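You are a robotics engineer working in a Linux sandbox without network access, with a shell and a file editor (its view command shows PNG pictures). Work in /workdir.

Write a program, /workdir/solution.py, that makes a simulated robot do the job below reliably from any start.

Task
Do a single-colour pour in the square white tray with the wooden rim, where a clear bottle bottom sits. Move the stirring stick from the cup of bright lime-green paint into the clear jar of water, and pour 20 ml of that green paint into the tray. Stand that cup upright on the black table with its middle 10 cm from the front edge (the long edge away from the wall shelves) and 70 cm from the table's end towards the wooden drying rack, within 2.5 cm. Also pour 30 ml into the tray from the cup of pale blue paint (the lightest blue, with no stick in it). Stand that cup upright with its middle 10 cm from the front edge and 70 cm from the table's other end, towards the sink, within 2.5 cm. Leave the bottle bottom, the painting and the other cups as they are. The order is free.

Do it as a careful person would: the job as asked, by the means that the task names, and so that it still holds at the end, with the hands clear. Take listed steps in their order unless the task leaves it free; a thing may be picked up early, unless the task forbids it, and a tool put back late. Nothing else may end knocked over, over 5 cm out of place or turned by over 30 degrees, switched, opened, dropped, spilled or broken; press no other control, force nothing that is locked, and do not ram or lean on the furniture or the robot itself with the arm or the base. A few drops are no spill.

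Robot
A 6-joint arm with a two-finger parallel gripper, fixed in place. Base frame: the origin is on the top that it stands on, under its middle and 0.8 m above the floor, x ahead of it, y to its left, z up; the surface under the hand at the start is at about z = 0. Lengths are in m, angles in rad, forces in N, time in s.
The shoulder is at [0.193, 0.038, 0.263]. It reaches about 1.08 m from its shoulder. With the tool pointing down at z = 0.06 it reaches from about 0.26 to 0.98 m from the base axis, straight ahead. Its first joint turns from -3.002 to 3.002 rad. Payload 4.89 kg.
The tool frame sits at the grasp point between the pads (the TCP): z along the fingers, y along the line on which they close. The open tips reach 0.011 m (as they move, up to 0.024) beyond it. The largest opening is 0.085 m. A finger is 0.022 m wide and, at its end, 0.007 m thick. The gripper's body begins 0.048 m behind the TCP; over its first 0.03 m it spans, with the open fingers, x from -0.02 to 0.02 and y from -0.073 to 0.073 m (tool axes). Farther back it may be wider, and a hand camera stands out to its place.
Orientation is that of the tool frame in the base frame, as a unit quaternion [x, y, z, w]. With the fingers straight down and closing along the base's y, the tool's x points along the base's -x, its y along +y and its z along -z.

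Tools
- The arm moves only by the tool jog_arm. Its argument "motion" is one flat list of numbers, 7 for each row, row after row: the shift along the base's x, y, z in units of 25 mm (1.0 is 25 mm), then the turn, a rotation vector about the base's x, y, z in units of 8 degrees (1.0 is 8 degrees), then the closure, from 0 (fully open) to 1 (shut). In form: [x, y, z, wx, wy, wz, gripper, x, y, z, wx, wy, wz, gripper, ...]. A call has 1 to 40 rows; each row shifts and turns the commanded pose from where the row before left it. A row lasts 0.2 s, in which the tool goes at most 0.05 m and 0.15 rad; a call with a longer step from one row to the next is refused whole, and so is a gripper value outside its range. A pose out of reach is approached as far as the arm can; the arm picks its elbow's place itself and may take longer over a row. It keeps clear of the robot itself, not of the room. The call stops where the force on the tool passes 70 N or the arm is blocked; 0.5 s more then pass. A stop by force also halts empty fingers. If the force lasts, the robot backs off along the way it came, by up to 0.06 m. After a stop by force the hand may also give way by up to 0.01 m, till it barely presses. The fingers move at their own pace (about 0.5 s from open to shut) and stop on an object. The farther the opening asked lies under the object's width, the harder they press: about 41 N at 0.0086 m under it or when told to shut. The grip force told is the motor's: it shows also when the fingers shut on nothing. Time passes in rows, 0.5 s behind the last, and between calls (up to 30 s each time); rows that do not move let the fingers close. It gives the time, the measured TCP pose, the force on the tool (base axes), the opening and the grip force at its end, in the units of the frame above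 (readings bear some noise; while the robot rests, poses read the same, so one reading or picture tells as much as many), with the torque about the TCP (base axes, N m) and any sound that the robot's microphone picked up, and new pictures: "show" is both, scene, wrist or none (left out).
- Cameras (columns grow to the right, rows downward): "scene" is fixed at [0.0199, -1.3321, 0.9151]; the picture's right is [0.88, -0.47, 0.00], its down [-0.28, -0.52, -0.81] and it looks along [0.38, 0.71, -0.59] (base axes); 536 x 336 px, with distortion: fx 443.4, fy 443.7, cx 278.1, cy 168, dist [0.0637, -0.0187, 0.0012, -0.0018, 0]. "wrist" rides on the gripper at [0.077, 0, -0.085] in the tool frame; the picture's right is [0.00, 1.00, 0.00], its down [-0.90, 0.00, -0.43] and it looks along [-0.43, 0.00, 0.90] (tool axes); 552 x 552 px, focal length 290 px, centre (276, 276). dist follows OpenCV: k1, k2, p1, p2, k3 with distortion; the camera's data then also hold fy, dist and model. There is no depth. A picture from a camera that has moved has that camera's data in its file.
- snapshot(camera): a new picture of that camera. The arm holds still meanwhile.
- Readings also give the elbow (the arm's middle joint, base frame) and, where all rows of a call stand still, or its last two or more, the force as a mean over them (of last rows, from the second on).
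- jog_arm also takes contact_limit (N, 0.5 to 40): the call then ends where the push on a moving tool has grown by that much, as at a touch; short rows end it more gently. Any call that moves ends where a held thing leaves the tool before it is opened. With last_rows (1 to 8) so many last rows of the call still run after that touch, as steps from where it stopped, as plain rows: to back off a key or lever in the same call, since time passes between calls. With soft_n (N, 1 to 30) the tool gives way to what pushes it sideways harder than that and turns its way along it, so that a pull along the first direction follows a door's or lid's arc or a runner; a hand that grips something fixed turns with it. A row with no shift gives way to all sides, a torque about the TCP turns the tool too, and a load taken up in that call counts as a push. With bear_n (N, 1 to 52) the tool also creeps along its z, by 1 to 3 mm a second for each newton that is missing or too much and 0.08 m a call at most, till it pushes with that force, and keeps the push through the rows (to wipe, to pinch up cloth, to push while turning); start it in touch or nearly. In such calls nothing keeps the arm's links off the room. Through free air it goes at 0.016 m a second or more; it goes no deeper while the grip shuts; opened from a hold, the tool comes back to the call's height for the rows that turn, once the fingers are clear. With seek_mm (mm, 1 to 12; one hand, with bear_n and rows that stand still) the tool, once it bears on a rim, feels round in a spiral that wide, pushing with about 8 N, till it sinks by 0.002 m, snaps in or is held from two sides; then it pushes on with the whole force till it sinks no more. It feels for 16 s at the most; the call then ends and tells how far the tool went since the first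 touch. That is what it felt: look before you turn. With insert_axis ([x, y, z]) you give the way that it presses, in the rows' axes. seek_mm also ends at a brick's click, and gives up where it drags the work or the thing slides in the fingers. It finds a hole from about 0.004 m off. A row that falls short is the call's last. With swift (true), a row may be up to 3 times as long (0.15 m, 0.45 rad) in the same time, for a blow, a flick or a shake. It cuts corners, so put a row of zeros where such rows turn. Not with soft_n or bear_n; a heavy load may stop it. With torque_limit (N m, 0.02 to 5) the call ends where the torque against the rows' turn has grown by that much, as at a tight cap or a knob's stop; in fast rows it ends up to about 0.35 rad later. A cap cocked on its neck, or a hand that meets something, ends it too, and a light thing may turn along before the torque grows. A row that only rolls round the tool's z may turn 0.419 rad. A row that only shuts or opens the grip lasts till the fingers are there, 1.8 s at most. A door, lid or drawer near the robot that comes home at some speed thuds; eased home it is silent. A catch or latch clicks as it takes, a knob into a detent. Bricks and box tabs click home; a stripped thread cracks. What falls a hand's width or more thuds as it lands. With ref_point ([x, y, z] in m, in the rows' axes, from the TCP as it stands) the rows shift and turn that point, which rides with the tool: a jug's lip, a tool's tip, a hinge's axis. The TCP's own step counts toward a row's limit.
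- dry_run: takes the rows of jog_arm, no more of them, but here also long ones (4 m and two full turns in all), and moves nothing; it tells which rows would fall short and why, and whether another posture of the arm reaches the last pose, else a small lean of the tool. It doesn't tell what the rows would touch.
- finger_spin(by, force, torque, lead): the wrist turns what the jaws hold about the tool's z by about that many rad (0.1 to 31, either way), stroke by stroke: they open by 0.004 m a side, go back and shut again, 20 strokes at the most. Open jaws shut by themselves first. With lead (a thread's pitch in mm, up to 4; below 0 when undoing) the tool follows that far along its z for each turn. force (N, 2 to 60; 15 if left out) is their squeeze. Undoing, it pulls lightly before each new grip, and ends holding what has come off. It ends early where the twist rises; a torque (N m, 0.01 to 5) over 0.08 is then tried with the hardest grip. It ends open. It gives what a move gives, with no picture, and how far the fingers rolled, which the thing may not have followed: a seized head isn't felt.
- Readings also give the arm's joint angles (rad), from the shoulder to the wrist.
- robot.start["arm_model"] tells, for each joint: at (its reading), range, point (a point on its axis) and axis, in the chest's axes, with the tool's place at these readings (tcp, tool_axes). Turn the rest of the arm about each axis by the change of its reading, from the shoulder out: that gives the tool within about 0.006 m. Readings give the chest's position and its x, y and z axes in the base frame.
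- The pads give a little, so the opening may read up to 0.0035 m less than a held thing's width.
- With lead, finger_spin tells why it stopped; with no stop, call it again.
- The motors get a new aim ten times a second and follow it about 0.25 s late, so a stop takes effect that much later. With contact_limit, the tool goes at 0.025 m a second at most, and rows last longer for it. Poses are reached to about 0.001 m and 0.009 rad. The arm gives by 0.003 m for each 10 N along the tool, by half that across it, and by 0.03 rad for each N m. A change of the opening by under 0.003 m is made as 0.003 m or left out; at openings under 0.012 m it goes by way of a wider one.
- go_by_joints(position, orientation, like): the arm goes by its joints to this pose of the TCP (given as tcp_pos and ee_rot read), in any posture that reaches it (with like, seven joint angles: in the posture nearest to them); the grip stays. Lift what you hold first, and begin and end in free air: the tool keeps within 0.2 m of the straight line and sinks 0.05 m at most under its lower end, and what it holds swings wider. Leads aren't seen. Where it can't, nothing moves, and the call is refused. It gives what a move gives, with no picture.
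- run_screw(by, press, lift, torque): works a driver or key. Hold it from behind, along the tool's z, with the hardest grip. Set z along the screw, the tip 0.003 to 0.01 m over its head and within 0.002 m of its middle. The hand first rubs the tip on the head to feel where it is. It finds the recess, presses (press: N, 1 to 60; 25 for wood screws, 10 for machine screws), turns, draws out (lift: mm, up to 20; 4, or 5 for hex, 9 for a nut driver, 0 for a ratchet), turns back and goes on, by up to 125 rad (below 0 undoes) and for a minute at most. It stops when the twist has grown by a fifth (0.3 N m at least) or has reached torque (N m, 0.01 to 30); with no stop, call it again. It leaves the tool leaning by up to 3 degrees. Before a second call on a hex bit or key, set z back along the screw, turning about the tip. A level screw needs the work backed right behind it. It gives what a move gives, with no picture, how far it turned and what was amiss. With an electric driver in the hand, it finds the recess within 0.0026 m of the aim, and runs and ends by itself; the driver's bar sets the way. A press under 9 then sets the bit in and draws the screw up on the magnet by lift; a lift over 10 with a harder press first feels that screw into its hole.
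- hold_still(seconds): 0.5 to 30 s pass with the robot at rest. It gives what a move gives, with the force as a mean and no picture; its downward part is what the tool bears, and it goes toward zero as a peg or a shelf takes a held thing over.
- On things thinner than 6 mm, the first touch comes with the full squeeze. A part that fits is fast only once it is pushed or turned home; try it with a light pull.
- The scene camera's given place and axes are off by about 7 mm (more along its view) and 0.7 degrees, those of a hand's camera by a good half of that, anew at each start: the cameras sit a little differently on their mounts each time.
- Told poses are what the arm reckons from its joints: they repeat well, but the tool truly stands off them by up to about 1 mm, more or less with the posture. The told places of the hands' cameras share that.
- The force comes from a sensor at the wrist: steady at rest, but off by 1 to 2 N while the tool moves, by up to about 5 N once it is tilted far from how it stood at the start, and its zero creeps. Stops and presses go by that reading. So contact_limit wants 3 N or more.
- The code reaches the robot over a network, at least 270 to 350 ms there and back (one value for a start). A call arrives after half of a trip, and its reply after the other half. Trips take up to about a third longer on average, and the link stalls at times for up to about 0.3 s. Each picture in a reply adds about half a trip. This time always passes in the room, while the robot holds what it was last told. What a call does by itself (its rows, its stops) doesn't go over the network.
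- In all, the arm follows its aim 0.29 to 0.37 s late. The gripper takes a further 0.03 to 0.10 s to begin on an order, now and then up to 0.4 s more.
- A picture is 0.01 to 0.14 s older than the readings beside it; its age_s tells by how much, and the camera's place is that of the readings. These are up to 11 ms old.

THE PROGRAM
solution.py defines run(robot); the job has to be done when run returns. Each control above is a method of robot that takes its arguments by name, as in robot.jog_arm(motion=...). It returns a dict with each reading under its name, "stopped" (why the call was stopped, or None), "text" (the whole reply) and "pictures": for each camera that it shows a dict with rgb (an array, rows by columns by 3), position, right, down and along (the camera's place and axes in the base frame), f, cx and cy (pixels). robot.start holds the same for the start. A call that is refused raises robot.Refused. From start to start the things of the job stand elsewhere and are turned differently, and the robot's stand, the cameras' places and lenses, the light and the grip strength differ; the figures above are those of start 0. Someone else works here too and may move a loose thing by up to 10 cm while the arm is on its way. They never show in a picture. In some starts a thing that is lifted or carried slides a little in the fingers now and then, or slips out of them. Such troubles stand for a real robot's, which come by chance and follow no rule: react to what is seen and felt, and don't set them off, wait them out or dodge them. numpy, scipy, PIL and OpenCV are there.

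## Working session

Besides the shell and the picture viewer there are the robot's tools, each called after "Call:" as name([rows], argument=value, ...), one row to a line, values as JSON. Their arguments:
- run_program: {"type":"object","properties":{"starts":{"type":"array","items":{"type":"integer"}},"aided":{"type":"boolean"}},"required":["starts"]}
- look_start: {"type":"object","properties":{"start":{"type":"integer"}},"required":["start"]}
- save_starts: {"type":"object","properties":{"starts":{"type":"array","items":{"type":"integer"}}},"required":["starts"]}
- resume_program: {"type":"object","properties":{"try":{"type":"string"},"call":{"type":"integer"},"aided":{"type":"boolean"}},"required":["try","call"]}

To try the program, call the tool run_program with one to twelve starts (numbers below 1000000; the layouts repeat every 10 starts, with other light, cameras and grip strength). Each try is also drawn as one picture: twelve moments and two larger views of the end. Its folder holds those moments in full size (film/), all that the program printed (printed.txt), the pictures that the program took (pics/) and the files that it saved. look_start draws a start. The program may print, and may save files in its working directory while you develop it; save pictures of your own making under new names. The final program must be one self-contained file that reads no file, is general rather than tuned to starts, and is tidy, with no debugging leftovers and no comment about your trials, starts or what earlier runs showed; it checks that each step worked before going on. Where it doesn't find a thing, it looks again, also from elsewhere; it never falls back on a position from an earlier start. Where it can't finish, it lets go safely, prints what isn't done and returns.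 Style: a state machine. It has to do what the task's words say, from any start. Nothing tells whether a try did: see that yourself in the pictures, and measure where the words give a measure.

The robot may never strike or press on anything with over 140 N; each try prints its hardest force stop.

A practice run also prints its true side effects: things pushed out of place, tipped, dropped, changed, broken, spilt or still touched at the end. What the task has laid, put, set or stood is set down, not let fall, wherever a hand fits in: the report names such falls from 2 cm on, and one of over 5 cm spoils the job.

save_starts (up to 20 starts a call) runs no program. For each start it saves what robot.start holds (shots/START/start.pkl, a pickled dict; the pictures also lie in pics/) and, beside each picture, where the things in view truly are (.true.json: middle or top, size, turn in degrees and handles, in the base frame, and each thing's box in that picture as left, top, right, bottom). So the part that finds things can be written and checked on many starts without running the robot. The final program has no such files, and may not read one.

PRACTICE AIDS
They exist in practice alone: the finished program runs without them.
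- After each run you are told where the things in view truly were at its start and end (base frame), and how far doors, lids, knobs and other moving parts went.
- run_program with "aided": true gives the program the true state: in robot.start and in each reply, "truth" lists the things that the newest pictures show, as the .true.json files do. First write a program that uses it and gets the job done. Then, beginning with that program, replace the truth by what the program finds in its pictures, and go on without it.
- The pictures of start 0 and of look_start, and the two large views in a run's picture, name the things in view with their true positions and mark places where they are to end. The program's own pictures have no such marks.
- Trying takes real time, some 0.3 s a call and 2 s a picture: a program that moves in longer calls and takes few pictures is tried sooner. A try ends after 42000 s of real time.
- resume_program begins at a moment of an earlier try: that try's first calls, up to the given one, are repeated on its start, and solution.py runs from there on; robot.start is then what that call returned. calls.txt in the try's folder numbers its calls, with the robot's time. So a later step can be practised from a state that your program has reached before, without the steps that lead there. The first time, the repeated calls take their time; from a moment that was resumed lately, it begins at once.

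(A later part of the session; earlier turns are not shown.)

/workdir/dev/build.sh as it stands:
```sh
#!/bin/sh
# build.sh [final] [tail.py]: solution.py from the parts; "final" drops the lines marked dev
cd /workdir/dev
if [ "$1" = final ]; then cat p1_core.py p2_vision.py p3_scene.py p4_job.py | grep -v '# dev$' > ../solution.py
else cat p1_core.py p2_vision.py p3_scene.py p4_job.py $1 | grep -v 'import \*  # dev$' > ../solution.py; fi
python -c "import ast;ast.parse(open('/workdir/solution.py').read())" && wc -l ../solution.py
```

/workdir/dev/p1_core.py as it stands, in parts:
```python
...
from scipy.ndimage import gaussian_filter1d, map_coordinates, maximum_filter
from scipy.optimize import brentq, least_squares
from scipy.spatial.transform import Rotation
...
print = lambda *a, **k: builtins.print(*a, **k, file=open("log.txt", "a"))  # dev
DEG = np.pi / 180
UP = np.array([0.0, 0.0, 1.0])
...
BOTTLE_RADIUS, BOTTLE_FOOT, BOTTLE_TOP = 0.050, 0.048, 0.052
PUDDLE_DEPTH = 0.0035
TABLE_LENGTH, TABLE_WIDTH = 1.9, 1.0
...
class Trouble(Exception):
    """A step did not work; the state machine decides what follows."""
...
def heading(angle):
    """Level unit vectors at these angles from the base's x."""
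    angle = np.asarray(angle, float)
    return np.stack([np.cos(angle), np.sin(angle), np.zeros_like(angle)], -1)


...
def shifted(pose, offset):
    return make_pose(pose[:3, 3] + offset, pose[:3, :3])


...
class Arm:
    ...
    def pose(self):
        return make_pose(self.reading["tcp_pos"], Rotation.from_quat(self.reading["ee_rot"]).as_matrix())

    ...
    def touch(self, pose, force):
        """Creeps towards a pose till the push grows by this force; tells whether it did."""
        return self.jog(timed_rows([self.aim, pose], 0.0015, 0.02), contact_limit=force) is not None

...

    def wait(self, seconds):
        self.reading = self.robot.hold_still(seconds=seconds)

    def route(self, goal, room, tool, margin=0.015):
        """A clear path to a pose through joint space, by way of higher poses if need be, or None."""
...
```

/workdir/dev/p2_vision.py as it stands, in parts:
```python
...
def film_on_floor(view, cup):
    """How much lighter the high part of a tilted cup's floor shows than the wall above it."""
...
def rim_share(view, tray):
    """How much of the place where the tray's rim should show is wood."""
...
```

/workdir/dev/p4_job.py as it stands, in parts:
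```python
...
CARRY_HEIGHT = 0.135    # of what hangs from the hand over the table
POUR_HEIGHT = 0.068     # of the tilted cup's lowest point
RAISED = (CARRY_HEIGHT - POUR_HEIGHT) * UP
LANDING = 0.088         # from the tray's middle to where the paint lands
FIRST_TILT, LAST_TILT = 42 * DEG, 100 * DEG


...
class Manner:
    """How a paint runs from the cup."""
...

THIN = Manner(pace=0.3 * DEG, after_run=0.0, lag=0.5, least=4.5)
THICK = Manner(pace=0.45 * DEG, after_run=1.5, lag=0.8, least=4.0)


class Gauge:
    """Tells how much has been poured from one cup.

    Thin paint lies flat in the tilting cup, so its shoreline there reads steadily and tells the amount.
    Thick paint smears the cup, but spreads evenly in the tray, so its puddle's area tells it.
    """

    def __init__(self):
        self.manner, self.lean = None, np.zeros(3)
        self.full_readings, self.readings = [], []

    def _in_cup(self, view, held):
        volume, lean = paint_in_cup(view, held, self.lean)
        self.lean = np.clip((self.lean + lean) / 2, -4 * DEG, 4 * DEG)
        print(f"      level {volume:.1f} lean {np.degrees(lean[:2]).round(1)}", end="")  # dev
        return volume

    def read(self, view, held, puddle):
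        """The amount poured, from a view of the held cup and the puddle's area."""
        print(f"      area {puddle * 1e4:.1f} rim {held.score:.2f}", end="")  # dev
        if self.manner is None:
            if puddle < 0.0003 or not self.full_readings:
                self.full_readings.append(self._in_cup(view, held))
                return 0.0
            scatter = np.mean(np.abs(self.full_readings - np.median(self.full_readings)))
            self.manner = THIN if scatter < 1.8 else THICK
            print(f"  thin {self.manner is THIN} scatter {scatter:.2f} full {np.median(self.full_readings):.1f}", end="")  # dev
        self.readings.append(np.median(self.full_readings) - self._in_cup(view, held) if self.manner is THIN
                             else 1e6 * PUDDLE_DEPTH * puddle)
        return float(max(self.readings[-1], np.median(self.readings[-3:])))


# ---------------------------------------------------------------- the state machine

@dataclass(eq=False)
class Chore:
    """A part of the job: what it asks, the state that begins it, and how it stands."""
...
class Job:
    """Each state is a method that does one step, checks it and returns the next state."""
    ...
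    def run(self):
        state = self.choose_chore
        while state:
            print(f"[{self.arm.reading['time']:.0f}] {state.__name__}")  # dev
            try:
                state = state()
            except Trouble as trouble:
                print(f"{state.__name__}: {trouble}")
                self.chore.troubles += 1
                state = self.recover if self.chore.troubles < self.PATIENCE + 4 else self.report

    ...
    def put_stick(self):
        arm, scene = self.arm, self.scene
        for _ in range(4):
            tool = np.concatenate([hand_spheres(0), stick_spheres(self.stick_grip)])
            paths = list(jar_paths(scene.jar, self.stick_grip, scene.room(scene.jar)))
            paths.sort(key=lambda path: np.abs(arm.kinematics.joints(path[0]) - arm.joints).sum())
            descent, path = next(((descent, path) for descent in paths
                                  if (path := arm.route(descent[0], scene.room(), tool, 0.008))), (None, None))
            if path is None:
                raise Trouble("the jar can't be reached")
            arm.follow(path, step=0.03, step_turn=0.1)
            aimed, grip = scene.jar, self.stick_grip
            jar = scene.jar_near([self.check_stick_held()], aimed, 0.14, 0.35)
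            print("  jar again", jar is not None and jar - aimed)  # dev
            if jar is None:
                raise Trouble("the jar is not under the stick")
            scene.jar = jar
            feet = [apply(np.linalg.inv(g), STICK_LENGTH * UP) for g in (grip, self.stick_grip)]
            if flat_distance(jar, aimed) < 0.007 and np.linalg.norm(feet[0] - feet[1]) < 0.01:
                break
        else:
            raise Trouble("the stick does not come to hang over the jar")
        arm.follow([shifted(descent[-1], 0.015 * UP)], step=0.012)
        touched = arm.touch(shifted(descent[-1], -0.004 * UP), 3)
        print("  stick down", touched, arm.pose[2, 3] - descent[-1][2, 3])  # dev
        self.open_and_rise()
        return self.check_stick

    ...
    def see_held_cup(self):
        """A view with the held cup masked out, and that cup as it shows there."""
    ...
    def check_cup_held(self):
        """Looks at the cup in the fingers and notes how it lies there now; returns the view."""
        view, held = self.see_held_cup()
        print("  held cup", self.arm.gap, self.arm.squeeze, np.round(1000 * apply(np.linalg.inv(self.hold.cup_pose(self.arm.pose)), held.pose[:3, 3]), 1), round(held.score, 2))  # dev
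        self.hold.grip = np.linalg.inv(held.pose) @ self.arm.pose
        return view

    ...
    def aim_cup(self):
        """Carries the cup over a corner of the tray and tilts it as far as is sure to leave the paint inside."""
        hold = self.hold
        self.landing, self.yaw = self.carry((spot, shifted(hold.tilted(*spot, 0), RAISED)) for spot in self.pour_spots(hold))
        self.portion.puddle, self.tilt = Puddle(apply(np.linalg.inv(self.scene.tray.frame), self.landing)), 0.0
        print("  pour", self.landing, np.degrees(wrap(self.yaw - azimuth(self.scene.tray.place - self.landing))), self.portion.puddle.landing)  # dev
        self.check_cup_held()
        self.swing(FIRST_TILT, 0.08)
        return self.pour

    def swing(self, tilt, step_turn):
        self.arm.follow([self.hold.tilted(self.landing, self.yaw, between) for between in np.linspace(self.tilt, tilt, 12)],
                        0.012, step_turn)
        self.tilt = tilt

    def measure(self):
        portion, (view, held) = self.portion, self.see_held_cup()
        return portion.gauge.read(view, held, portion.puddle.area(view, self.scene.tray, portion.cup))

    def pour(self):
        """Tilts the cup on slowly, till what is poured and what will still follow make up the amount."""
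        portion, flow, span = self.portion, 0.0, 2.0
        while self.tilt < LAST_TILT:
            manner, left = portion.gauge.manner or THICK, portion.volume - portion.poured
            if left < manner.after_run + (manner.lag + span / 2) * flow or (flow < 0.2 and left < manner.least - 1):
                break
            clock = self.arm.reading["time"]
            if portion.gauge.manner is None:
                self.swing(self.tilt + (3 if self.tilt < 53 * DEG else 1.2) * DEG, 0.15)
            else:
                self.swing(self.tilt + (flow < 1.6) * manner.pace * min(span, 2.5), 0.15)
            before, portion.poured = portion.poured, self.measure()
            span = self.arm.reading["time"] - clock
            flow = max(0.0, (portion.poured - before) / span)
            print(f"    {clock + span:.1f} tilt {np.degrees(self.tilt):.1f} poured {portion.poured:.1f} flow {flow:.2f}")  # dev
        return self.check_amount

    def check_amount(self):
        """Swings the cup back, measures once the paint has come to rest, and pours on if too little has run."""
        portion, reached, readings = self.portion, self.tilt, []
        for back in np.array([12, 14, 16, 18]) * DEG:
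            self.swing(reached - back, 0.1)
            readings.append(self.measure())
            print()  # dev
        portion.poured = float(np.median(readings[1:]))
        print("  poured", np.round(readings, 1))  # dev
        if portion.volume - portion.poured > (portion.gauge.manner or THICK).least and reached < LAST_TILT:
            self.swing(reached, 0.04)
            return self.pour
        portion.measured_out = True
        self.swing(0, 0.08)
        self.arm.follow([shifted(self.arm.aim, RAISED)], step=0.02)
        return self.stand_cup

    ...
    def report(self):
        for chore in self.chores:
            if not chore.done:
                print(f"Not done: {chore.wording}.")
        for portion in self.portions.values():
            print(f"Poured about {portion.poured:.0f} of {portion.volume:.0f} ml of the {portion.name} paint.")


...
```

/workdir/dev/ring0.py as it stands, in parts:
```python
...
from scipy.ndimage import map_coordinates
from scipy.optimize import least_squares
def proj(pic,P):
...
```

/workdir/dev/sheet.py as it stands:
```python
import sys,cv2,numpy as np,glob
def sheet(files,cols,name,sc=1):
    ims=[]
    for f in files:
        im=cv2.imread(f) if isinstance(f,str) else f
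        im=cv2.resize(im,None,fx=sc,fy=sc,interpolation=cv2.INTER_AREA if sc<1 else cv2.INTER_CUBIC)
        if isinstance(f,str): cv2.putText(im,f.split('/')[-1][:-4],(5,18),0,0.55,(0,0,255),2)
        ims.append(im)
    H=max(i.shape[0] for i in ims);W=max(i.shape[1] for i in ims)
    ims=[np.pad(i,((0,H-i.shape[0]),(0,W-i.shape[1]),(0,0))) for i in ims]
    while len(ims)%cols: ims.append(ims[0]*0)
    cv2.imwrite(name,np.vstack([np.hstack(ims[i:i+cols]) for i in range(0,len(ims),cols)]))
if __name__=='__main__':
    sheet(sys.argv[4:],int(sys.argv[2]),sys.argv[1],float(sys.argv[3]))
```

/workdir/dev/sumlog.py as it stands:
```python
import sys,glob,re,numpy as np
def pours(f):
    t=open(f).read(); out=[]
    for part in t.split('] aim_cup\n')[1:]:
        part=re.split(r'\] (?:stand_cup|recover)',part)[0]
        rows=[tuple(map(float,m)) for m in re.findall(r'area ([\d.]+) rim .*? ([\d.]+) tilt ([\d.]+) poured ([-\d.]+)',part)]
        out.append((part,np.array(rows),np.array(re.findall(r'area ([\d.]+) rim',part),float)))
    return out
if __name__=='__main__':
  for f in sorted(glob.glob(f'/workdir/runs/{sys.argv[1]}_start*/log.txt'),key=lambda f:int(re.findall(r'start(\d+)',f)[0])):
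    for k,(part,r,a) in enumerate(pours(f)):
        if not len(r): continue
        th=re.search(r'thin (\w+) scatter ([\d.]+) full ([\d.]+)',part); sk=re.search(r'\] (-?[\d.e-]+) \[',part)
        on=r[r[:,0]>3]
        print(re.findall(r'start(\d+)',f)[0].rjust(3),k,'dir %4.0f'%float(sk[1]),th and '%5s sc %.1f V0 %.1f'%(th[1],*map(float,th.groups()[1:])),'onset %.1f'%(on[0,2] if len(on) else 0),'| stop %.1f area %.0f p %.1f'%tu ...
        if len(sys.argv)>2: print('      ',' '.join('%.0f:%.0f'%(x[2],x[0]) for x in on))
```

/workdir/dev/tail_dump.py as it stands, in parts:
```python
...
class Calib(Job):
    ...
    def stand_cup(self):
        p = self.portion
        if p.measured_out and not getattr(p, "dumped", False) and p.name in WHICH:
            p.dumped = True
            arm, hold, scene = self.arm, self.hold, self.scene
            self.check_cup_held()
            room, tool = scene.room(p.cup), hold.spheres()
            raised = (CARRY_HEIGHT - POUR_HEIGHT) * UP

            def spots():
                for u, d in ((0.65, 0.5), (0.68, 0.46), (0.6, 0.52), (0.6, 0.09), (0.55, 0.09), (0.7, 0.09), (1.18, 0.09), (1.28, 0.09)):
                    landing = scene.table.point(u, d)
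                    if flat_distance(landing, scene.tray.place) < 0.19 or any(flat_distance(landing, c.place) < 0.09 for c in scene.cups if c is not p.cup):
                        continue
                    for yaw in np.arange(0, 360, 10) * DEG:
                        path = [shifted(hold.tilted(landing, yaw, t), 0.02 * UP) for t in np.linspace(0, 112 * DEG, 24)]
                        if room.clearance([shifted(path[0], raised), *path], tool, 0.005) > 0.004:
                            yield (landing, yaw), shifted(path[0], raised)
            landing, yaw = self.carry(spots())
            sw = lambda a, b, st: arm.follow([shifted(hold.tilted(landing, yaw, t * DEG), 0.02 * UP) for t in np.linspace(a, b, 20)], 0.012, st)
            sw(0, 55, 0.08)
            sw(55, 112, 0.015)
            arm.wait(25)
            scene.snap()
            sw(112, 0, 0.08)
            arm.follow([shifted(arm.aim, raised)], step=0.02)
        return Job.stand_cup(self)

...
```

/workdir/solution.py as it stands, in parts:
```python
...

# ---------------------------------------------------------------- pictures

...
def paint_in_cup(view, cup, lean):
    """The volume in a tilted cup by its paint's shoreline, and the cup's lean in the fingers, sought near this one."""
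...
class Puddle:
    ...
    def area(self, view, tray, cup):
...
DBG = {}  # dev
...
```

```bash
cd /workdir; python - <<'E'
p='dev/p4_job.py'; t=open(p).read()
a=t.index('THIN = Manner('); b=t.index('# ---------------------------------------------------------------- the state machine')
t=t[:a]+'''THIN = Manner(pace=0.3 * DEG, after_run=0.0, lag=0.5, least=4.5)
THICK = Manner(pace=0.45 * DEG, after_run=1.5, lag=1.0, least=4.0)


class Gauge:
    """Tells how much has been poured from one cup.

    Thin paint drains off the tilting cup's floor and lies flat, so its shoreline in the cup tells the amount.
    Thick paint leaves a film on that floor, but spreads evenly in the tray, so its puddle's area tells it.
    """

    def __init__(self):
        self.manner = None                  # known once the paint runs
        self.films, self.fills = [], []     # read until then
        self.readings = []

    def _watch(self, view, held, puddle):
        """Reads the tilting cup till paint shows in the tray or has plainly left the cup."""
        self.films.append(film_on_floor(view, held))
        self.fills.append(paint_in_cup(view, held))
        coated = sum(film > 0.3 for film in self.films) >= 3
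        drained = (not coated and self.films[-1] < -0.15 and len(self.fills) > 6
                   and max(self.fills[-2:]) < np.median(self.fills) - 5)
        print(f"      film {self.films[-1]:.2f} level {self.fills[-1]:.1f}", end="")  # dev
        if puddle > 0.0003 or drained:
            self.manner = THICK if coated else THIN
            print(f"  thin {self.manner is THIN} scatter {sum(film > 0.3 for film in self.films)} full {np.median(self.fills):.1f}", end="")  # dev

    def read(self, view, held, puddle):
        """The amount poured, from a view of the held cup and the puddle's area."""
        print(f"      area {puddle * 1e4:.1f} rim {DBG['rim']:.2f}", end="")  # dev
        if self.manner is None:
            self._watch(view, held, puddle)
        if self.manner is None:
            return 0.0
        self.readings.append(np.median(self.fills) - paint_in_cup(view, held) if self.manner is THIN
                             else 1e6 * PUDDLE_DEPTH * puddle)
        return float(max(self.readings[-1], np.median(self.readings[-3:])))


'''+t[b:]
a=t.index('    def pour(self):'); b=t.index('    def check_amount(self):')
t=t[:a]+'''    def pour(self):
        """Tilts the cup on slowly, till what is poured and what will still follow make up the amount."""
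        portion, flows, span = self.portion, [0.0], 1.5
        while self.tilt < LAST_TILT:
            manner, left = portion.gauge.manner, portion.volume - portion.poured
            if manner is None:
                pace = (1.5 if self.tilt < 53 * DEG else 0.55) * DEG
            elif (left < manner.after_run + (manner.lag + span / 2) * flows[-1]
                  or (max(flows[-2:]) < 0.2 and left < manner.least - 1)):
                break
            else:
                pace = manner.pace if flows[-1] < 1.6 else 0.0
            clock = self.arm.reading["time"]
            self.swing(self.tilt + pace * min(span, 2.5), 0.15)
            before, portion.poured = portion.poured, self.measure()
            span = self.arm.reading["time"] - clock
            flows.append(max(0.0, (portion.poured - before) / span))
            print(f"    {clock + span:.1f} tilt {np.degrees(self.tilt):.1f} poured {portion.poured:.1f} flow {flows[-1]:.2f}")  # dev
        return self.check_amount

'''+t[b:]
t=t.replace('''        self.swing(FIRST_TILT, 0.08)
        return self.pour
''','''        self.swing(FIRST_TILT, 0.08)
        if rim_share(self.see_held_cup()[0], self.scene.tray) < 0.8:
            raise Trouble("the tray is not under the cup")
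        return self.pour
''')
t=t.replace('''        touched = arm.touch(shifted(descent[-1], -0.004 * UP), 3)
        print("  stick down", touched, arm.pose[2, 3] - descent[-1][2, 3])  # dev
''','''        arm.touch(shifted(descent[-1], -0.004 * UP), 3)
        print("  stick down", arm.pose[2, 3] - descent[-1][2, 3])  # dev
''')
t=t.replace("round(held.score, 2))","round(DBG['rim'], 2))")
t=t.replace('''RAISED = (CARRY_HEIGHT - POUR_HEIGHT) * UP
LANDING = 0.088         # from the tray's middle to where the paint lands
FIRST_TILT''','''LANDING = 0.088         # from the tray's middle to where the paint lands
RAISED = (CARRY_HEIGHT - POUR_HEIGHT) * UP
FIRST_TILT''')
t=t.replace("except Trouble as trouble:","except (Trouble, ValueError, IndexError) as trouble:     # the latter two from fits that found nothing")
open(p,'w').write(t)
p='dev/p1_core.py'; t=open(p).read()
t=t.replace("PUDDLE_DEPTH = 0.0035","PUDDLE_DEPTH = 0.0034")
t=t.replace('''    def wait(self, seconds):
        self.reading = self.robot.hold_still(seconds=seconds)

''','')
t=t.replace("from scipy.optimize import brentq, least_squares","from scipy.optimize import least_squares")
open(p,'w').write(t)
p='dev/tail_dump.py'; t=open(p).read()
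t=t.replace("arm.wait(25)","arm.reading = arm.robot.hold_still(seconds=25)")
open(p,'w').write(t)
E
grep -n "brentq\|capacity" dev/p[1-4]*.py
cat > dev/tail_fault.py <<'E'


class Fault(Job):
    """Shifts the program's belief once, as if the thing had been moved."""
    once = set()

    def shift(self, name, size=0.09):
        if name in self.once:
            return np.zeros(3)
        self.once.add(name)
        d = size * heading(self.rng.uniform(0, 6.28))
        print("  FAULT", name, d)
        return d

    def __init__(self, robot):
        Job.__init__(self, robot)
        self.rng = np.random.default_rng(int(robot.start["pictures"]["wrist"]["rgb"].sum()))
        scene, find_cup = self.scene, self.scene.find_cup
        self.kind = self.rng.integers(2)

        def moved_cup(choose):
            state = getattr(self.chore, "wording")
            if self.kind and self.surveying.done and choose(scene.cups):
                choose(scene.cups).place += self.shift("before " + state)
            cup, views = find_cup(choose)
            if not self.kind and self.surveying.done:
                d = self.shift("after " + state, self.rng.uniform(0.02, 0.09))
                cup.place = cup.place + d
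                if cup.stick:
                    cup.stick.top = cup.stick.top + d
            return cup, views
        scene.find_cup = moved_cup

    def put_stick(self):
        self.scene.jar = self.scene.jar + self.shift("jar", self.rng.uniform(0.04, 0.1))
        return Job.put_stick(self)

    def find_tray(self):
        self.scene.tray.place = self.scene.tray.place + self.shift("tray before")
        return Job.find_tray(self)

    def aim_cup(self):
        if self.portion.name != "green":
            self.scene.tray.place = self.scene.tray.place + self.shift("tray after", 0.05)
        return Job.aim_cup(self)


def run(robot):
    Fault(robot).run()
    builtins.print(*[l[:90] for l in open('log.txt') if ': ' in l or 'Poured' in l or 'Not done' in l][-12:])
E
dev/build.sh tail_fault.py; python -m pyflakes solution.py 2>&1 | head
```

```text
1873 ../solution.py
python3.13: No module named pyflakes
```

Call:
run_program(starts=[1,4,7,9,10], aided=true)

```text
start 1: the program ran to its end; ended at 539 s after 289 calls; force stops 0; side effects: none; picture: runs/023_start1/film.png
truly, at the start (base frame, m): green stirring stick middle [0.569, -0.086, 0.053], turned -60.0 degrees; rinse water jar middle [0.453, -0.34, 0.05], turned 50.0 degrees; green paint cup middle [0.563, -0.076, 0.04], turned -45.0 degrees; lipped pouring panel middle [0.552, -0.509, 0.011], turned -45.0 degrees; painting table middle [0.778, -0.283, -0.4], turned -45.0 degrees; pale blue paint cup middle [0.924, -0.451, 0.04], turned -45.0 degrees; painted bottle bottom middle [0.662, 0.003, 0.023], turned -28.0 degrees; wet painting middle [0.747, -0.242, 0.015], turned -43.0 degrees; turquoise stirring stick middle [0.381, 0.017, 0.053], turned 58.0 degrees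; turquoise paint cup middle [0.375, 0.007, 0.04], turned -45.0 degrees; navy stirring stick middle [0.326, 0.128, 0.053], turned 105.0 degrees; navy paint cup middle [0.329, 0.117, 0.04], turned -45.0 degrees
truly, at the end (base frame, m): green stirring stick middle [0.455, -0.342, 0.05], turned -89.0 degrees; rinse water jar middle [0.453, -0.34, 0.05], turned 50.0 degrees; green paint cup middle [0.315, -0.39, 0.04], turned 38.0 degrees; lipped pouring panel middle [0.552, -0.509, 0.011], turned -45.0 degrees; painting table middle [0.778, -0.283, -0.4], turned -45.0 degrees; pale blue paint cup middle [0.671, -0.748, 0.04], turned -77.0 degrees; painting spatula middle [0.82, -0.493, 0.01], turned -124.0 degrees; aqua stirring stick middle [0.905, -0.634, 0.053], turned -62.0 degrees; aqua paint cup middle [0.9, -0.623, 0.04], turned -45.0 degrees; spare bottle bottom middle [0.551, -0.508, 0.029], turned -45.0 degrees; blue paint cup middle [0.911, -0.54, 0.04], turned -45.0 degrees; teal stirring stick middle [1.006, -0.517, 0.053], turned -32.0 degrees; teal paint cup middle [0.996, -0.51, 0.04], turned -45.0 degrees
aim_cup: the tray is not under the cup
 Poured about 20 of 20 ml of the green paint.
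 Poured about 31 of 30 ml of the pale blue paint.

start 4: the program ran to its end; ended at 529 s after 310 calls; force stops 0; side effects: none; picture: runs/023_start4/film.png
truly, at the start (base frame, m): green stirring stick middle [0.534, -0.121, 0.053], turned -60.0 degrees; rinse water jar middle [0.404, -0.234, 0.05], turned -74.0 degrees; green paint cup middle [0.528, -0.111, 0.04], turned -45.0 degrees; lipped pouring panel middle [0.516, -0.544, 0.011], turned -45.0 degrees; painting table middle [0.742, -0.318, -0.4], turned -45.0 degrees; pale blue paint cup middle [0.889, -0.487, 0.04], turned -45.0 degrees; spare bottle bottom middle [0.515, -0.543, 0.029], turned -45.0 degrees; wet painting middle [0.712, -0.278, 0.015], turned -43.0 degrees; turquoise stirring stick middle [0.346, -0.019, 0.053], turned 58.0 degrees; turquoise paint cup middle [0.339, -0.028, 0.04], turned -45.0 degrees; painted bottle bottom middle [0.627, -0.032, 0.023], turned -28.0 degrees
truly, at the end (base frame, m): rinse water jar middle [0.404, -0.234, 0.05], turned -74.0 degrees; green paint cup middle [0.281, -0.427, 0.04], turned -105.0 degrees; lipped pouring panel middle [0.516, -0.544, 0.011], turned -45.0 degrees; painting table middle [0.742, -0.318, -0.4], turned -45.0 degrees; pale blue paint cup middle [0.644, -0.781, 0.04], turned 15.0 degrees; spare bottle bottom middle [0.515, -0.543, 0.029], turned -45.0 degrees; painting spatula middle [0.784, -0.528, 0.01], turned -124.0 degrees; aqua paint cup middle [0.864, -0.659, 0.04], turned -45.0 degrees; blue paint cup middle [0.876, -0.575, 0.04], turned -45.0 degrees; blue stirring stick middle [0.892, -0.568, 0.056], turned 10.0 degrees; teal stirring stick middle [0.97, -0.553, 0.053], turned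 -32.0 degrees; teal paint cup middle [0.961, -0.546, 0.04], turned -45.0 degrees
aim_cup: the tray is not under the cup
 Poured about 19 of 20 ml of the green paint.
 Poured about 30 of 30 ml of the pale blue paint.

start 7: the program ran to its end; ended at 604 s after 335 calls; force stops 0; side effects: none; picture: runs/023_start7/film.png
truly, at the start (base frame, m): green stirring stick middle [0.569, -0.086, 0.053], turned -60.0 degrees; rinse water jar middle [0.403, -0.171, 0.05], turned -50.0 degrees; green paint cup middle [0.563, -0.076, 0.04], turned -45.0 degrees; lipped pouring panel middle [0.552, -0.509, 0.011], turned -45.0 degrees; painting table middle [0.778, -0.283, -0.4], turned -45.0 degrees; pale blue paint cup middle [0.924, -0.451, 0.04], turned -45.0 degrees; turquoise stirring stick middle [0.381, 0.017, 0.053], turned 58.0 degrees; turquoise paint cup middle [0.375, 0.007, 0.04], turned -45.0 degrees; navy stirring stick middle [0.326, 0.128, 0.053], turned 105.0 degrees
truly, at the end (base frame, m): green stirring stick middle [0.405, -0.173, 0.05], turned -78.0 degrees; rinse water jar middle [0.403, -0.171, 0.05], turned -50.0 degrees; green paint cup middle [0.316, -0.391, 0.04], turned -104.0 degrees; lipped pouring panel middle [0.552, -0.509, 0.011], turned -45.0 degrees; painting table middle [0.778, -0.283, -0.4], turned -45.0 degrees; pale blue paint cup middle [0.672, -0.746, 0.04], turned -82.0 degrees; painting spatula middle [0.82, -0.493, 0.01], turned -124.0 degrees; aqua stirring stick middle [0.905, -0.634, 0.053], turned -62.0 degrees; aqua paint cup middle [0.9, -0.623, 0.04], turned -45.0 degrees; spare bottle bottom middle [0.551, -0.508, 0.029], turned -45.0 degrees; blue paint cup middle [0.911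, -0.54, 0.04], turned -45.0 degrees; blue stirring stick middle [0.928, -0.533, 0.056], turned 10.0 degrees; teal stirring stick middle [1.006, -0.517, 0.053], turned -32.0 degrees; teal paint cup middle [0.996, -0.51, 0.04], turned -45.0 degrees
pick_stick: the cup has been moved
 pick_stick: a move ended early: stopped in row 6: the held thing left the tool; the comman pick_cup: the cup has been moved
 pick_cup: the cup has been moved
 aim_cup: the tray is not under the cup
 Poured about 20 of 20 ml of the green paint.
 Poured about 26 of 30 ml of the pale blue paint.

start 9: the program ran to its end; ended at 397 s after 226 calls; force stops 0; side effects: none; picture: runs/023_start9/film.png
truly, at the start (base frame, m): green stirring stick middle [0.937, -0.342, 0.053], turned 165.0 degrees; rinse water jar middle [1.001, -0.171, 0.05], turned 104.0 degrees; green paint cup middle [0.948, -0.345, 0.04], turned -180.0 degrees; lipped pouring panel middle [0.65, -0.03, 0.011], turned -180.0 degrees; painting table middle [0.65, -0.35, -0.4], turned -180.0 degrees; pale blue paint cup middle [0.427, -0.334, 0.04], turned -180.0 degrees; spare bottle bottom middle [0.651, -0.03, 0.029], turned -180.0 degrees; painting spatula middle [0.472, -0.231, 0.01], turned 101.0 degrees; blue stirring stick middle [0.367, -0.279, 0.056], turned -125.0 degrees; aqua stirring stick middle [0.312, -0.191, 0.053], turned 163.0 degrees; blue paint cup middle [0.374, -0.262, 0.04], turned -180.0 degrees; aqua paint cup middle [0.323, -0.195, 0.04], turned 180.0 degrees
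truly, at the end (base frame, m): green stirring stick middle [0.327, -0.337, 0.053], turned 173.0 degrees; rinse water jar middle [1.001, -0.171, 0.05], turned 104.0 degrees; green paint cup middle [0.944, -0.344, 0.04], turned -179.0 degrees; lipped pouring panel middle [0.65, -0.03, 0.011], turned 180.0 degrees; painting table middle [0.65, -0.35, -0.4], turned -180.0 degrees; pale blue paint cup middle [0.401, 0.054, 0.04], turned 120.0 degrees; painting spatula middle [0.472, -0.231, 0.01], turned 101.0 degrees; aqua stirring stick middle [0.312, -0.191, 0.053], turned 163.0 degrees; aqua paint cup middle [0.323, -0.195, 0.04], turned 180.0 degrees; blue paint cup middle [0.374, -0.262, 0.04], turned -180.0 degrees; blue stirring stick middle [0.367, -0.279, 0.056], turned -125.0 degrees; spare bottle bottom middle [0.651, -0.03, 0.029], turned 180.0 degrees; teal stirring stick middle [0.322, -0.345, 0.053], turned -169.0 degrees; teal paint cup middle [0.334, -0.343, 0.04], turned 180.0 degrees; white stirring stick middle [0.372, -0.414, 0.057], turned 105.0 degrees; white paint cup middle [0.376, -0.433, 0.04], turned 180.0 degrees
truly, parts that move: torch igniter slides from 0 (shut) to 5 (open) mm: -0 at the start, -0 to -0 on the way, -0 at the end; torch gas knob turns from 0 (shut) to 90 (open) degrees: 0 at the start, 0 to 0 on the way, 0 at the end
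put_stick: the jar can't be reached
 pick_cup: the camera can't get near
 pick_cup: the camera can't get near
 pick_cup: the camera can't get near
 pick_cup: the camera can't get near
 pick_cup: the camera can't get near
 pick_cup: the camera can't get near
 aim_cup: the tray is not under the cup
 Not done: pouring from the green cup and standing it in its place.
 Poured about 0 of 20 ml of the green paint.
 Poured about 30 of 30 ml of the pale blue paint.

start 10: the program ran to its end; ended at 427 s after 235 calls; force stops 0; side effects: none; picture: runs/023_start10/film.png
truly, at the start (base frame, m): green stirring stick middle [0.569, -0.156, 0.053], turned -60.0 degrees; rinse water jar middle [0.401, -0.364, 0.05], turned 84.0 degrees; green paint cup middle [0.563, -0.146, 0.04], turned -45.0 degrees; lipped pouring panel middle [0.552, -0.58, 0.011], turned -45.0 degrees; painting table middle [0.778, -0.353, -0.4], turned -45.0 degrees; pale blue paint cup middle [0.924, -0.522, 0.04], turned -45.0 degrees; spare bottle bottom middle [0.551, -0.579, 0.029], turned -45.0 degrees
truly, at the end (base frame, m): green stirring stick middle [0.403, -0.366, 0.05], turned -84.0 degrees; rinse water jar middle [0.401, -0.364, 0.05], turned 84.0 degrees; green paint cup middle [0.317, -0.461, 0.04], turned -88.0 degrees; lipped pouring panel middle [0.552, -0.58, 0.011], turned -45.0 degrees; painting table middle [0.778, -0.353, -0.4], turned -45.0 degrees; pale blue paint cup middle [0.674, -0.819, 0.04], turned 0.0 degrees; spare bottle bottom middle [0.551, -0.579, 0.029], turned -45.0 degrees
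pick_stick: the cup has been moved
 pick_cup: the cup has been moved
 pick_cup: the cup has been moved
 aim_cup: there is no way to carry the cup
 pick_cup: the cup can't be reached
 pick_cup: the cup can't be reached
 pick_cup: the cup can't be reached
 pick_cup: the cup can't be reached
 Not done: pouring from the pale blue cup and standing it in its place.
 Poured about 22 of 20 ml of the green paint.
 Poured about 0 of 30 ml of the pale blue paint.
```

```bash
cd /workdir; python dev/sumlog.py 023; echo; grep -v "^      \|^$" runs/023_start9/log.txt | cut -c1-200 | head -70
```

```text
  1 0 dir -180 False sc 10.0 V0 41.6 onset 76.2 | stop 77.9 area 51 p 17.2 | after [58. 58. 58. 58.] ['[19.6 19.8 19.8 19.8]']
  1 2 dir -150  True sc 0.0 V0 50.0 onset 66.2 | stop 76.3 area 53 p 30.6 | after [51. 51. 51. 52.] ['[30.9 30.6 30.3 30.7]']
  4 0 dir -180 False sc 14.0 V0 41.9 onset 70.3 | stop 77.1 area 51 p 17.4 | after [57. 57. 57. 57.] ['[19.5 19.5 19.5 19.5]']
  4 2 dir -165 False sc 9.0 V0 47.1 onset 81.6 | stop 90.0 area 82 p 27.8 | after [88. 87. 86. 86.] ['[29.8 29.7 29.7 29.4]']
  7 0 dir -180 False sc 11.0 V0 39.0 onset 75.9 | stop 80.2 area 52 p 17.6 | after [56. 59. 59. 59.] ['[19.  20.2 20.2 20.2]']
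  7 2 dir -150  True sc 0.0 V0 49.5 onset 68.7 | stop 78.0 area 54 p 30.8 | after [54. 52. 52. 52.] ['[27.8 28.9 26.3 26. ]']
  9 1 dir -180 False sc 11.0 V0 42.0 onset 75.0 | stop 87.6 area 82 p 27.7 | after [86. 89. 89. 89.] ['[29.2 30.2 30.2 30.2]']
 10 0 dir -180 False sc 15.0 V0 32.3 onset 77.7 | stop 83.3 area 53 p 18.2 | after [57. 63. 66. 65.] ['[19.4 21.4 22.4 22.2]']

[0] choose_chore
[0] survey
  table Table(corner=array([1.60595954, 0.15295028, 0.        ]), along=array([-9.99999979e-01,  2.06646132e-04,  0.00000000e+00]), length=np.float64(1.9055760147180951)) lens [-4.5  5.5 -1.4  2.2  1.
[61] choose_chore
[61] pick_stick
  FAULT before moving the stick into the jar [-0.01149254  0.08926322  0.        ]
  green Cup(place=array([ 0.94833268, -0.34527792,  0.        ]), hue=101.91336059570312, saturation=0.9912763833999634, whiteness=217.71630859375, stick=Stick(top=array([ 0.90541036, -0.33770956,  0.
  cup again [-0.6  0.2  0. ]
  stick gap 0.002 27.8
[96] put_stick
  FAULT jar [0.06174026 0.03246618 0.        ]
put_stick: the jar can't be reached
[96] recover
[120] put_stick
  held stick 0.002 [0.6739 0.002  0.     0.114 ]
  jar again [-0.002 -0.002  0.   ]
  stick down -0.004268540381429681
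[141] check_stick
  stick in jar Stick(top=array([ 0.30052511, -0.32473985,  0.104462  ]), down=array([ 0.42719807, -0.20225736, -0.88124558]), score=0.6505369544029236)
[155] choose_chore
[155] pick_cup
  FAULT before pouring from the green cup and standing it in its place [-0.03260753 -0.08388533  0.        ]
pick_cup: the camera can't get near
[155] recover
[161] choose_chore
[161] pick_cup
pick_cup: the camera can't get near
[161] recover
[164] choose_chore
[164] pick_cup
pick_cup: the camera can't get near
[164] recover
[168] choose_chore
[168] pick_cup
pick_cup: the camera can't get near
[168] recover
[171] choose_chore
[171] pick_cup
pick_cup: the camera can't get near
[171] recover
[175] choose_chore
[175] pick_cup
pick_cup: the camera can't get near
[175] recover
[178] choose_chore
[178] pick_cup
  FAULT before pouring from the pale blue cup and standing it in its place [ 0.06451388 -0.06275316  0.        ]
  cup Cup(place=array([ 0.42800815, -0.33356929,  0.        ]), hue=197.41531372070312, saturation=0.38396137952804565, whiteness=233.285400390625, stick=None, bare=True)
  yaw -14.988160048705804 [ 0.64278761  0.         -0.76604444]
  cup again [-0.5 -1.1  0. ]
  grip 0.058300000000000005 0.0624 15.3
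  held cup 0.0624 15.3 [0.4 0.2 1.2] 0.64
  held cup 0.0624 14.9 [-0.4 -0.2  1.2] 0.6
[214] find_tray
  FAULT tray before [0.0538074  0.07214405 0.        ]
  held cup 0.0624 15.3 [ 0.6  0.2 -0.8] 0.59
  tray Tray(place=array([ 0.65154119, -0.03100402,  0.        ]), yaw=np.float64(0.0))
[218] aim_cup
  FAULT tray after [-0.03682131  0.0338259   0.        ]
  pour [0.67694528 0.06504728 0.        ] -180.0 [0.0622254 0.0622254 0.       ]
  held cup 0.0624 15.2 [ 1.2  0.2 -2.4] 0.61
aim_cup: the tray is not under the cup
[228] recover
[232] stand_cup
  held cup 0.0624 15.2 [-0.8 -0.4  2. ] 0.61
  set down True [-0.7 -0.8  1.1]
[246] check_cup
  stands [-1.2 -0.6  0. ] [0.40036289 0.05319941 0.        ]
[246] choose_chore
[246] pick_cup
```

```bash
cd /workdir; grep -v "^      \|^$" runs/023_start10/log.txt | cut -c1-170 | tail -42; for s in 1 7; do echo == $s; awk '/\] aim_cup/{n++} n==3' runs/023_start$s/log.txt | awk '/stand_cup/{exit} {print}' | sed 's/  */ /g' | cut -c1-110 | tail -32; done
```

```text
  held cup 0.062 15.9 [ 0.4 -0.2  1.2] 0.62
  held cup 0.062 16.0 [-0.4  0.  -0.4] 0.59
[343] find_tray
  held cup 0.062 15.9 [0.6 0.2 0. ] 0.61
  tray Tray(place=array([ 0.55213077, -0.58240871,  0.        ]), yaw=np.float64(0.7853981633974483))
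[348] aim_cup
  FAULT tray after [ 0.00524481 -0.04972416  0.        ]
aim_cup: there is no way to carry the cup
[348] recover
[351] stand_cup
  held cup 0.062 15.2 [-0.4  0.2  0. ] 0.64
  set down True [0.2 0.1 0.8]
[376] check_cup
  stands [ 0.4 -0.4  0. ] [ 0.67338175 -0.81951505  0.        ]
[376] choose_chore
[376] pick_cup
  cup Cup(place=array([ 0.67422437, -0.81944551,  0.        ]), hue=197.24417114257812, saturation=0.4395434558391571, whiteness=225.16552734375, stick=None, bare=True)
pick_cup: the cup can't be reached
[383] recover
[387] choose_chore
[387] pick_cup
  cup Cup(place=array([ 0.67423113, -0.81937047,  0.        ]), hue=196.64442443847656, saturation=0.4377596974372864, whiteness=212.149658203125, stick=None, bare=True)
pick_cup: the cup can't be reached
[393] recover
[398] choose_chore
[398] pick_cup
  cup Cup(place=array([ 0.67411599, -0.81955019,  0.        ]), hue=197.00213623046875, saturation=0.4396422505378723, whiteness=206.79296875, stick=None, bare=True)
pick_cup: the cup can't be reached
[403] recover
[408] choose_chore
[408] pick_cup
  cup Cup(place=array([ 0.67427468, -0.81947725,  0.        ]), hue=196.8803253173828, saturation=0.43983954191207886, whiteness=220.1298828125, stick=None, bare=True)
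pick_cup: the cup can't be reached
[414] recover
[418] choose_chore
[418] review
  review [0.4 0.8 0. ]
[426] choose_chore
[426] report
Not done: pouring from the pale blue cup and standing it in its place.
Poured about 22 of 20 ml of the green paint.
Poured about 0 of 30 ml of the pale blue paint.
== 1
 area 0.0 rim 0.59 film -0.30 level 49.9 429.7 tilt 58.7 poured 0.0 flow 0.00
 area 0.0 rim 0.60 film -0.27 level 49.4 431.6 tilt 59.8 poured 0.0 flow 0.00
 area 0.0 rim 0.60 film -0.29 level 50.3 433.6 tilt 60.8 poured 0.0 flow 0.00
 area 0.0 rim 0.60 film -0.38 level 50.1 435.6 tilt 61.9 poured 0.0 flow 0.00
 area 0.0 rim 0.59 film -0.39 level 50.4 437.6 tilt 63.0 poured 0.0 flow 0.00
 area 0.0 rim 0.57 film -0.40 level 49.8 439.5 tilt 64.1 poured 0.0 flow 0.00
 area 0.0 rim 0.57 film -0.35 level 49.9 441.5 tilt 65.1 poured 0.0 flow 0.00
 area 4.0 rim 0.59 film -0.25 level 49.6 thin True scatter 0 full 50.0 443.4 tilt 66.2 poured 0.4 flow 0.24
 area 7.8 rim 0.58 445.4 tilt 66.8 poured 1.9 flow 0.72
 area 17.0 rim 0.58 447.4 tilt 67.4 poured 4.6 flow 1.36
 area 28.2 rim 0.58 449.4 tilt 68.0 poured 6.8 flow 1.10
 area 29.9 rim 0.58 451.4 tilt 68.6 poured 8.5 flow 0.82
 area 29.2 rim 0.58 453.3 tilt 69.2 poured 9.6 flow 0.61
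 area 37.6 rim 0.58 455.2 tilt 69.8 poured 11.6 flow 1.04
 area 44.1 rim 0.57 457.3 tilt 70.4 poured 14.3 flow 1.30
 area 49.3 rim 0.57 459.4 tilt 71.0 poured 16.3 flow 0.95
 area 52.2 rim 0.58 461.3 tilt 71.6 poured 17.6 flow 0.69
 area 52.6 rim 0.57 463.2 tilt 72.2 poured 17.2 flow 0.00
 area 52.2 rim 0.57 465.2 tilt 72.8 poured 21.9 flow 2.34
 area 52.2 rim 0.57 467.2 tilt 72.8 poured 22.3 flow 0.23
 area 52.2 rim 0.57 469.1 tilt 73.4 poured 24.1 flow 0.91
 area 53.0 rim 0.57 471.1 tilt 73.9 poured 24.9 flow 0.39
 area 52.2 rim 0.57 473.1 tilt 74.5 poured 25.7 flow 0.42
 area 52.6 rim 0.56 475.1 tilt 75.1 poured 27.3 flow 0.82
 area 52.6 rim 0.56 477.0 tilt 75.7 poured 28.4 flow 0.54
 area 52.6 rim 0.56 479.0 tilt 76.3 poured 30.6 flow 1.10
[479] check_amount
 area 50.8 rim 0.59
 area 50.8 rim 0.59
 area 50.8 rim 0.59
 area 51.9 rim 0.59
 poured [30.9 30.6 30.3 30.7]
== 7
 area 0.0 rim 0.57 film -0.40 level 49.4 495.8 tilt 59.0 poured 0.0 flow 0.00
 area 0.0 rim 0.57 film -0.37 level 49.8 497.7 tilt 60.1 poured 0.0 flow 0.00
 area 0.0 rim 0.57 film -0.36 level 49.3 499.7 tilt 61.1 poured 0.0 flow 0.00
 area 0.0 rim 0.57 film -0.38 level 49.4 501.7 tilt 62.2 poured 0.0 flow 0.00
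 area 0.0 rim 0.57 film -0.45 level 49.6 503.6 tilt 63.3 poured 0.0 flow 0.00
 area 0.0 rim 0.56 film -0.48 level 49.2 505.6 tilt 64.4 poured 0.0 flow 0.00
 area 0.0 rim 0.55 film -0.50 level 49.5 507.5 tilt 65.5 poured 0.0 flow 0.00
 area 0.0 rim 0.56 film -0.50 level 50.1 509.4 tilt 66.5 poured 0.0 flow 0.00
 area 2.3 rim 0.55 film -0.39 level 49.9 511.4 tilt 67.6 poured 0.0 flow 0.00
 area 6.1 rim 0.55 film -0.35 level 48.1 thin True scatter 0 full 49.5 513.3 tilt 68.7 poured 1.4 flow 0.74
 area 16.5 rim 0.54 515.4 tilt 69.2 poured 4.3 flow 1.38
 area 25.6 rim 0.54 517.2 tilt 69.9 poured 5.9 flow 0.90
 area 28.8 rim 0.54 519.2 tilt 70.4 poured 8.0 flow 1.01
 area 38.8 rim 0.54 521.0 tilt 71.0 poured 8.4 flow 0.26
 area 38.8 rim 0.53 523.0 tilt 71.6 poured 11.5 flow 1.53
 area 40.8 rim 0.53 524.9 tilt 72.2 poured 14.1 flow 1.36
 area 48.4 rim 0.53 526.8 tilt 72.7 poured 16.4 flow 1.20
 area 53.8 rim 0.53 528.8 tilt 73.3 poured 19.0 flow 1.33
 area 53.5 rim 0.53 530.9 tilt 73.9 poured 20.6 flow 0.77
 area 53.5 rim 0.53 532.9 tilt 74.5 poured 21.5 flow 0.44
 area 54.2 rim 0.53 534.8 tilt 75.1 poured 22.7 flow 0.64
 area 53.5 rim 0.52 536.6 tilt 75.7 poured 24.3 flow 0.89
 area 53.5 rim 0.52 538.6 tilt 76.2 poured 25.3 flow 0.50
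 area 53.5 rim 0.52 540.6 tilt 76.8 poured 26.5 flow 0.59
 area 53.5 rim 0.52 542.5 tilt 77.4 poured 27.8 flow 0.68
 area 53.5 rim 0.51 544.5 tilt 78.0 poured 30.8 flow 1.53
[544] check_amount
 area 53.5 rim 0.57
 area 52.0 rim 0.57
 area 52.0 rim 0.57
 area 52.0 rim 0.57
 poured [27.8 28.9 26.3 26. ]
```

```bash
cd /workdir; cat dev/rp.py; awk '$0 ~ /snapshot/' runs/023_start9/calls.txt | sed -n 8,24p | cut -c1-100; ls runs/023_start9/pics | grep png | head -30
```

```text
import sys,glob,json,cv2,numpy as np,os
sys.path.insert(0,'/workdir/dev')
from sheet import sheet
def files(run): return sorted(glob.glob(sorted(glob.glob(f'/workdir/runs/{run}*'))[0]+'/pics/*_wrist.png'))
def pic(f):
    p=json.load(open(f[:-4]+'.json')); p={k:np.array(v) if isinstance(v,list) else v for k,v in p.items()}; p['rgb']=cv2.imread(f)[...,::-1].copy(); p['n']=int(os.path.basename(f)[:3]); return p
def pics(run): return {p['n']:p for p in map(pic,files(run))}
def show(run,ns,cols,sc,crop=None):
    P=pics(run); ims=[]
    for n in (ns or P):
        if n in P:
            im=P[n]['rgb'][...,::-1].copy()
            if crop: im=im[crop[1]:crop[3],crop[0]:crop[2]].copy()
            cv2.putText(im,str(n),(5,25),0,0.9,(0,0,255),2); ims.append(im)
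    sheet(ims,cols,'/workdir/pics/a.png',sc)
if __name__=='__main__':
    a=sys.argv
    if len(a)==2: print(list(pics(a[1])))
    else: show(a[1],eval(a[2]),int(a[3]),float(a[4]),eval(a[5]) if len(a)>5 else None)
16 50.2 s snapshot
19 61.8 s snapshot
21 67.1 s snapshot
23 70.5 s snapshot
25 74.1 s snapshot
27 80.1 s snapshot
29 85.5 s snapshot
36 108.5 s snapshot
38 111.5 s snapshot
40 117.2 s snapshot
42 120.9 s snapshot
44 127.2 s snapshot
51 151.7 s snapshot
53 155.7 s snapshot
73 182.2 s snapshot
75 186.6 s snapshot
77 191.3 s snapshot
000_scene.png
000_wrist.png
002_wrist.png
005_wrist.png
007_wrist.png
010_wrist.png
013_wrist.png
016_wrist.png
018_wrist.png
021_wrist.png
025_wrist.png
028_wrist.png
030_wrist.png
033_wrist.png
036_wrist.png
039_wrist.png
049_wrist.png
051_wrist.png
054_wrist.png
056_wrist.png
059_wrist.png
068_wrist.png
070_wrist.png
093_wrist.png
095_wrist.png
098_wrist.png
100_wrist.png
103_wrist.png
107_wrist.png
110_wrist.png
```

```bash
cd /workdir; python dev/rp.py 023_start9 '[18,21,25,28,49,51,54,56]' 4 0.7
```

```text
(no output)
```

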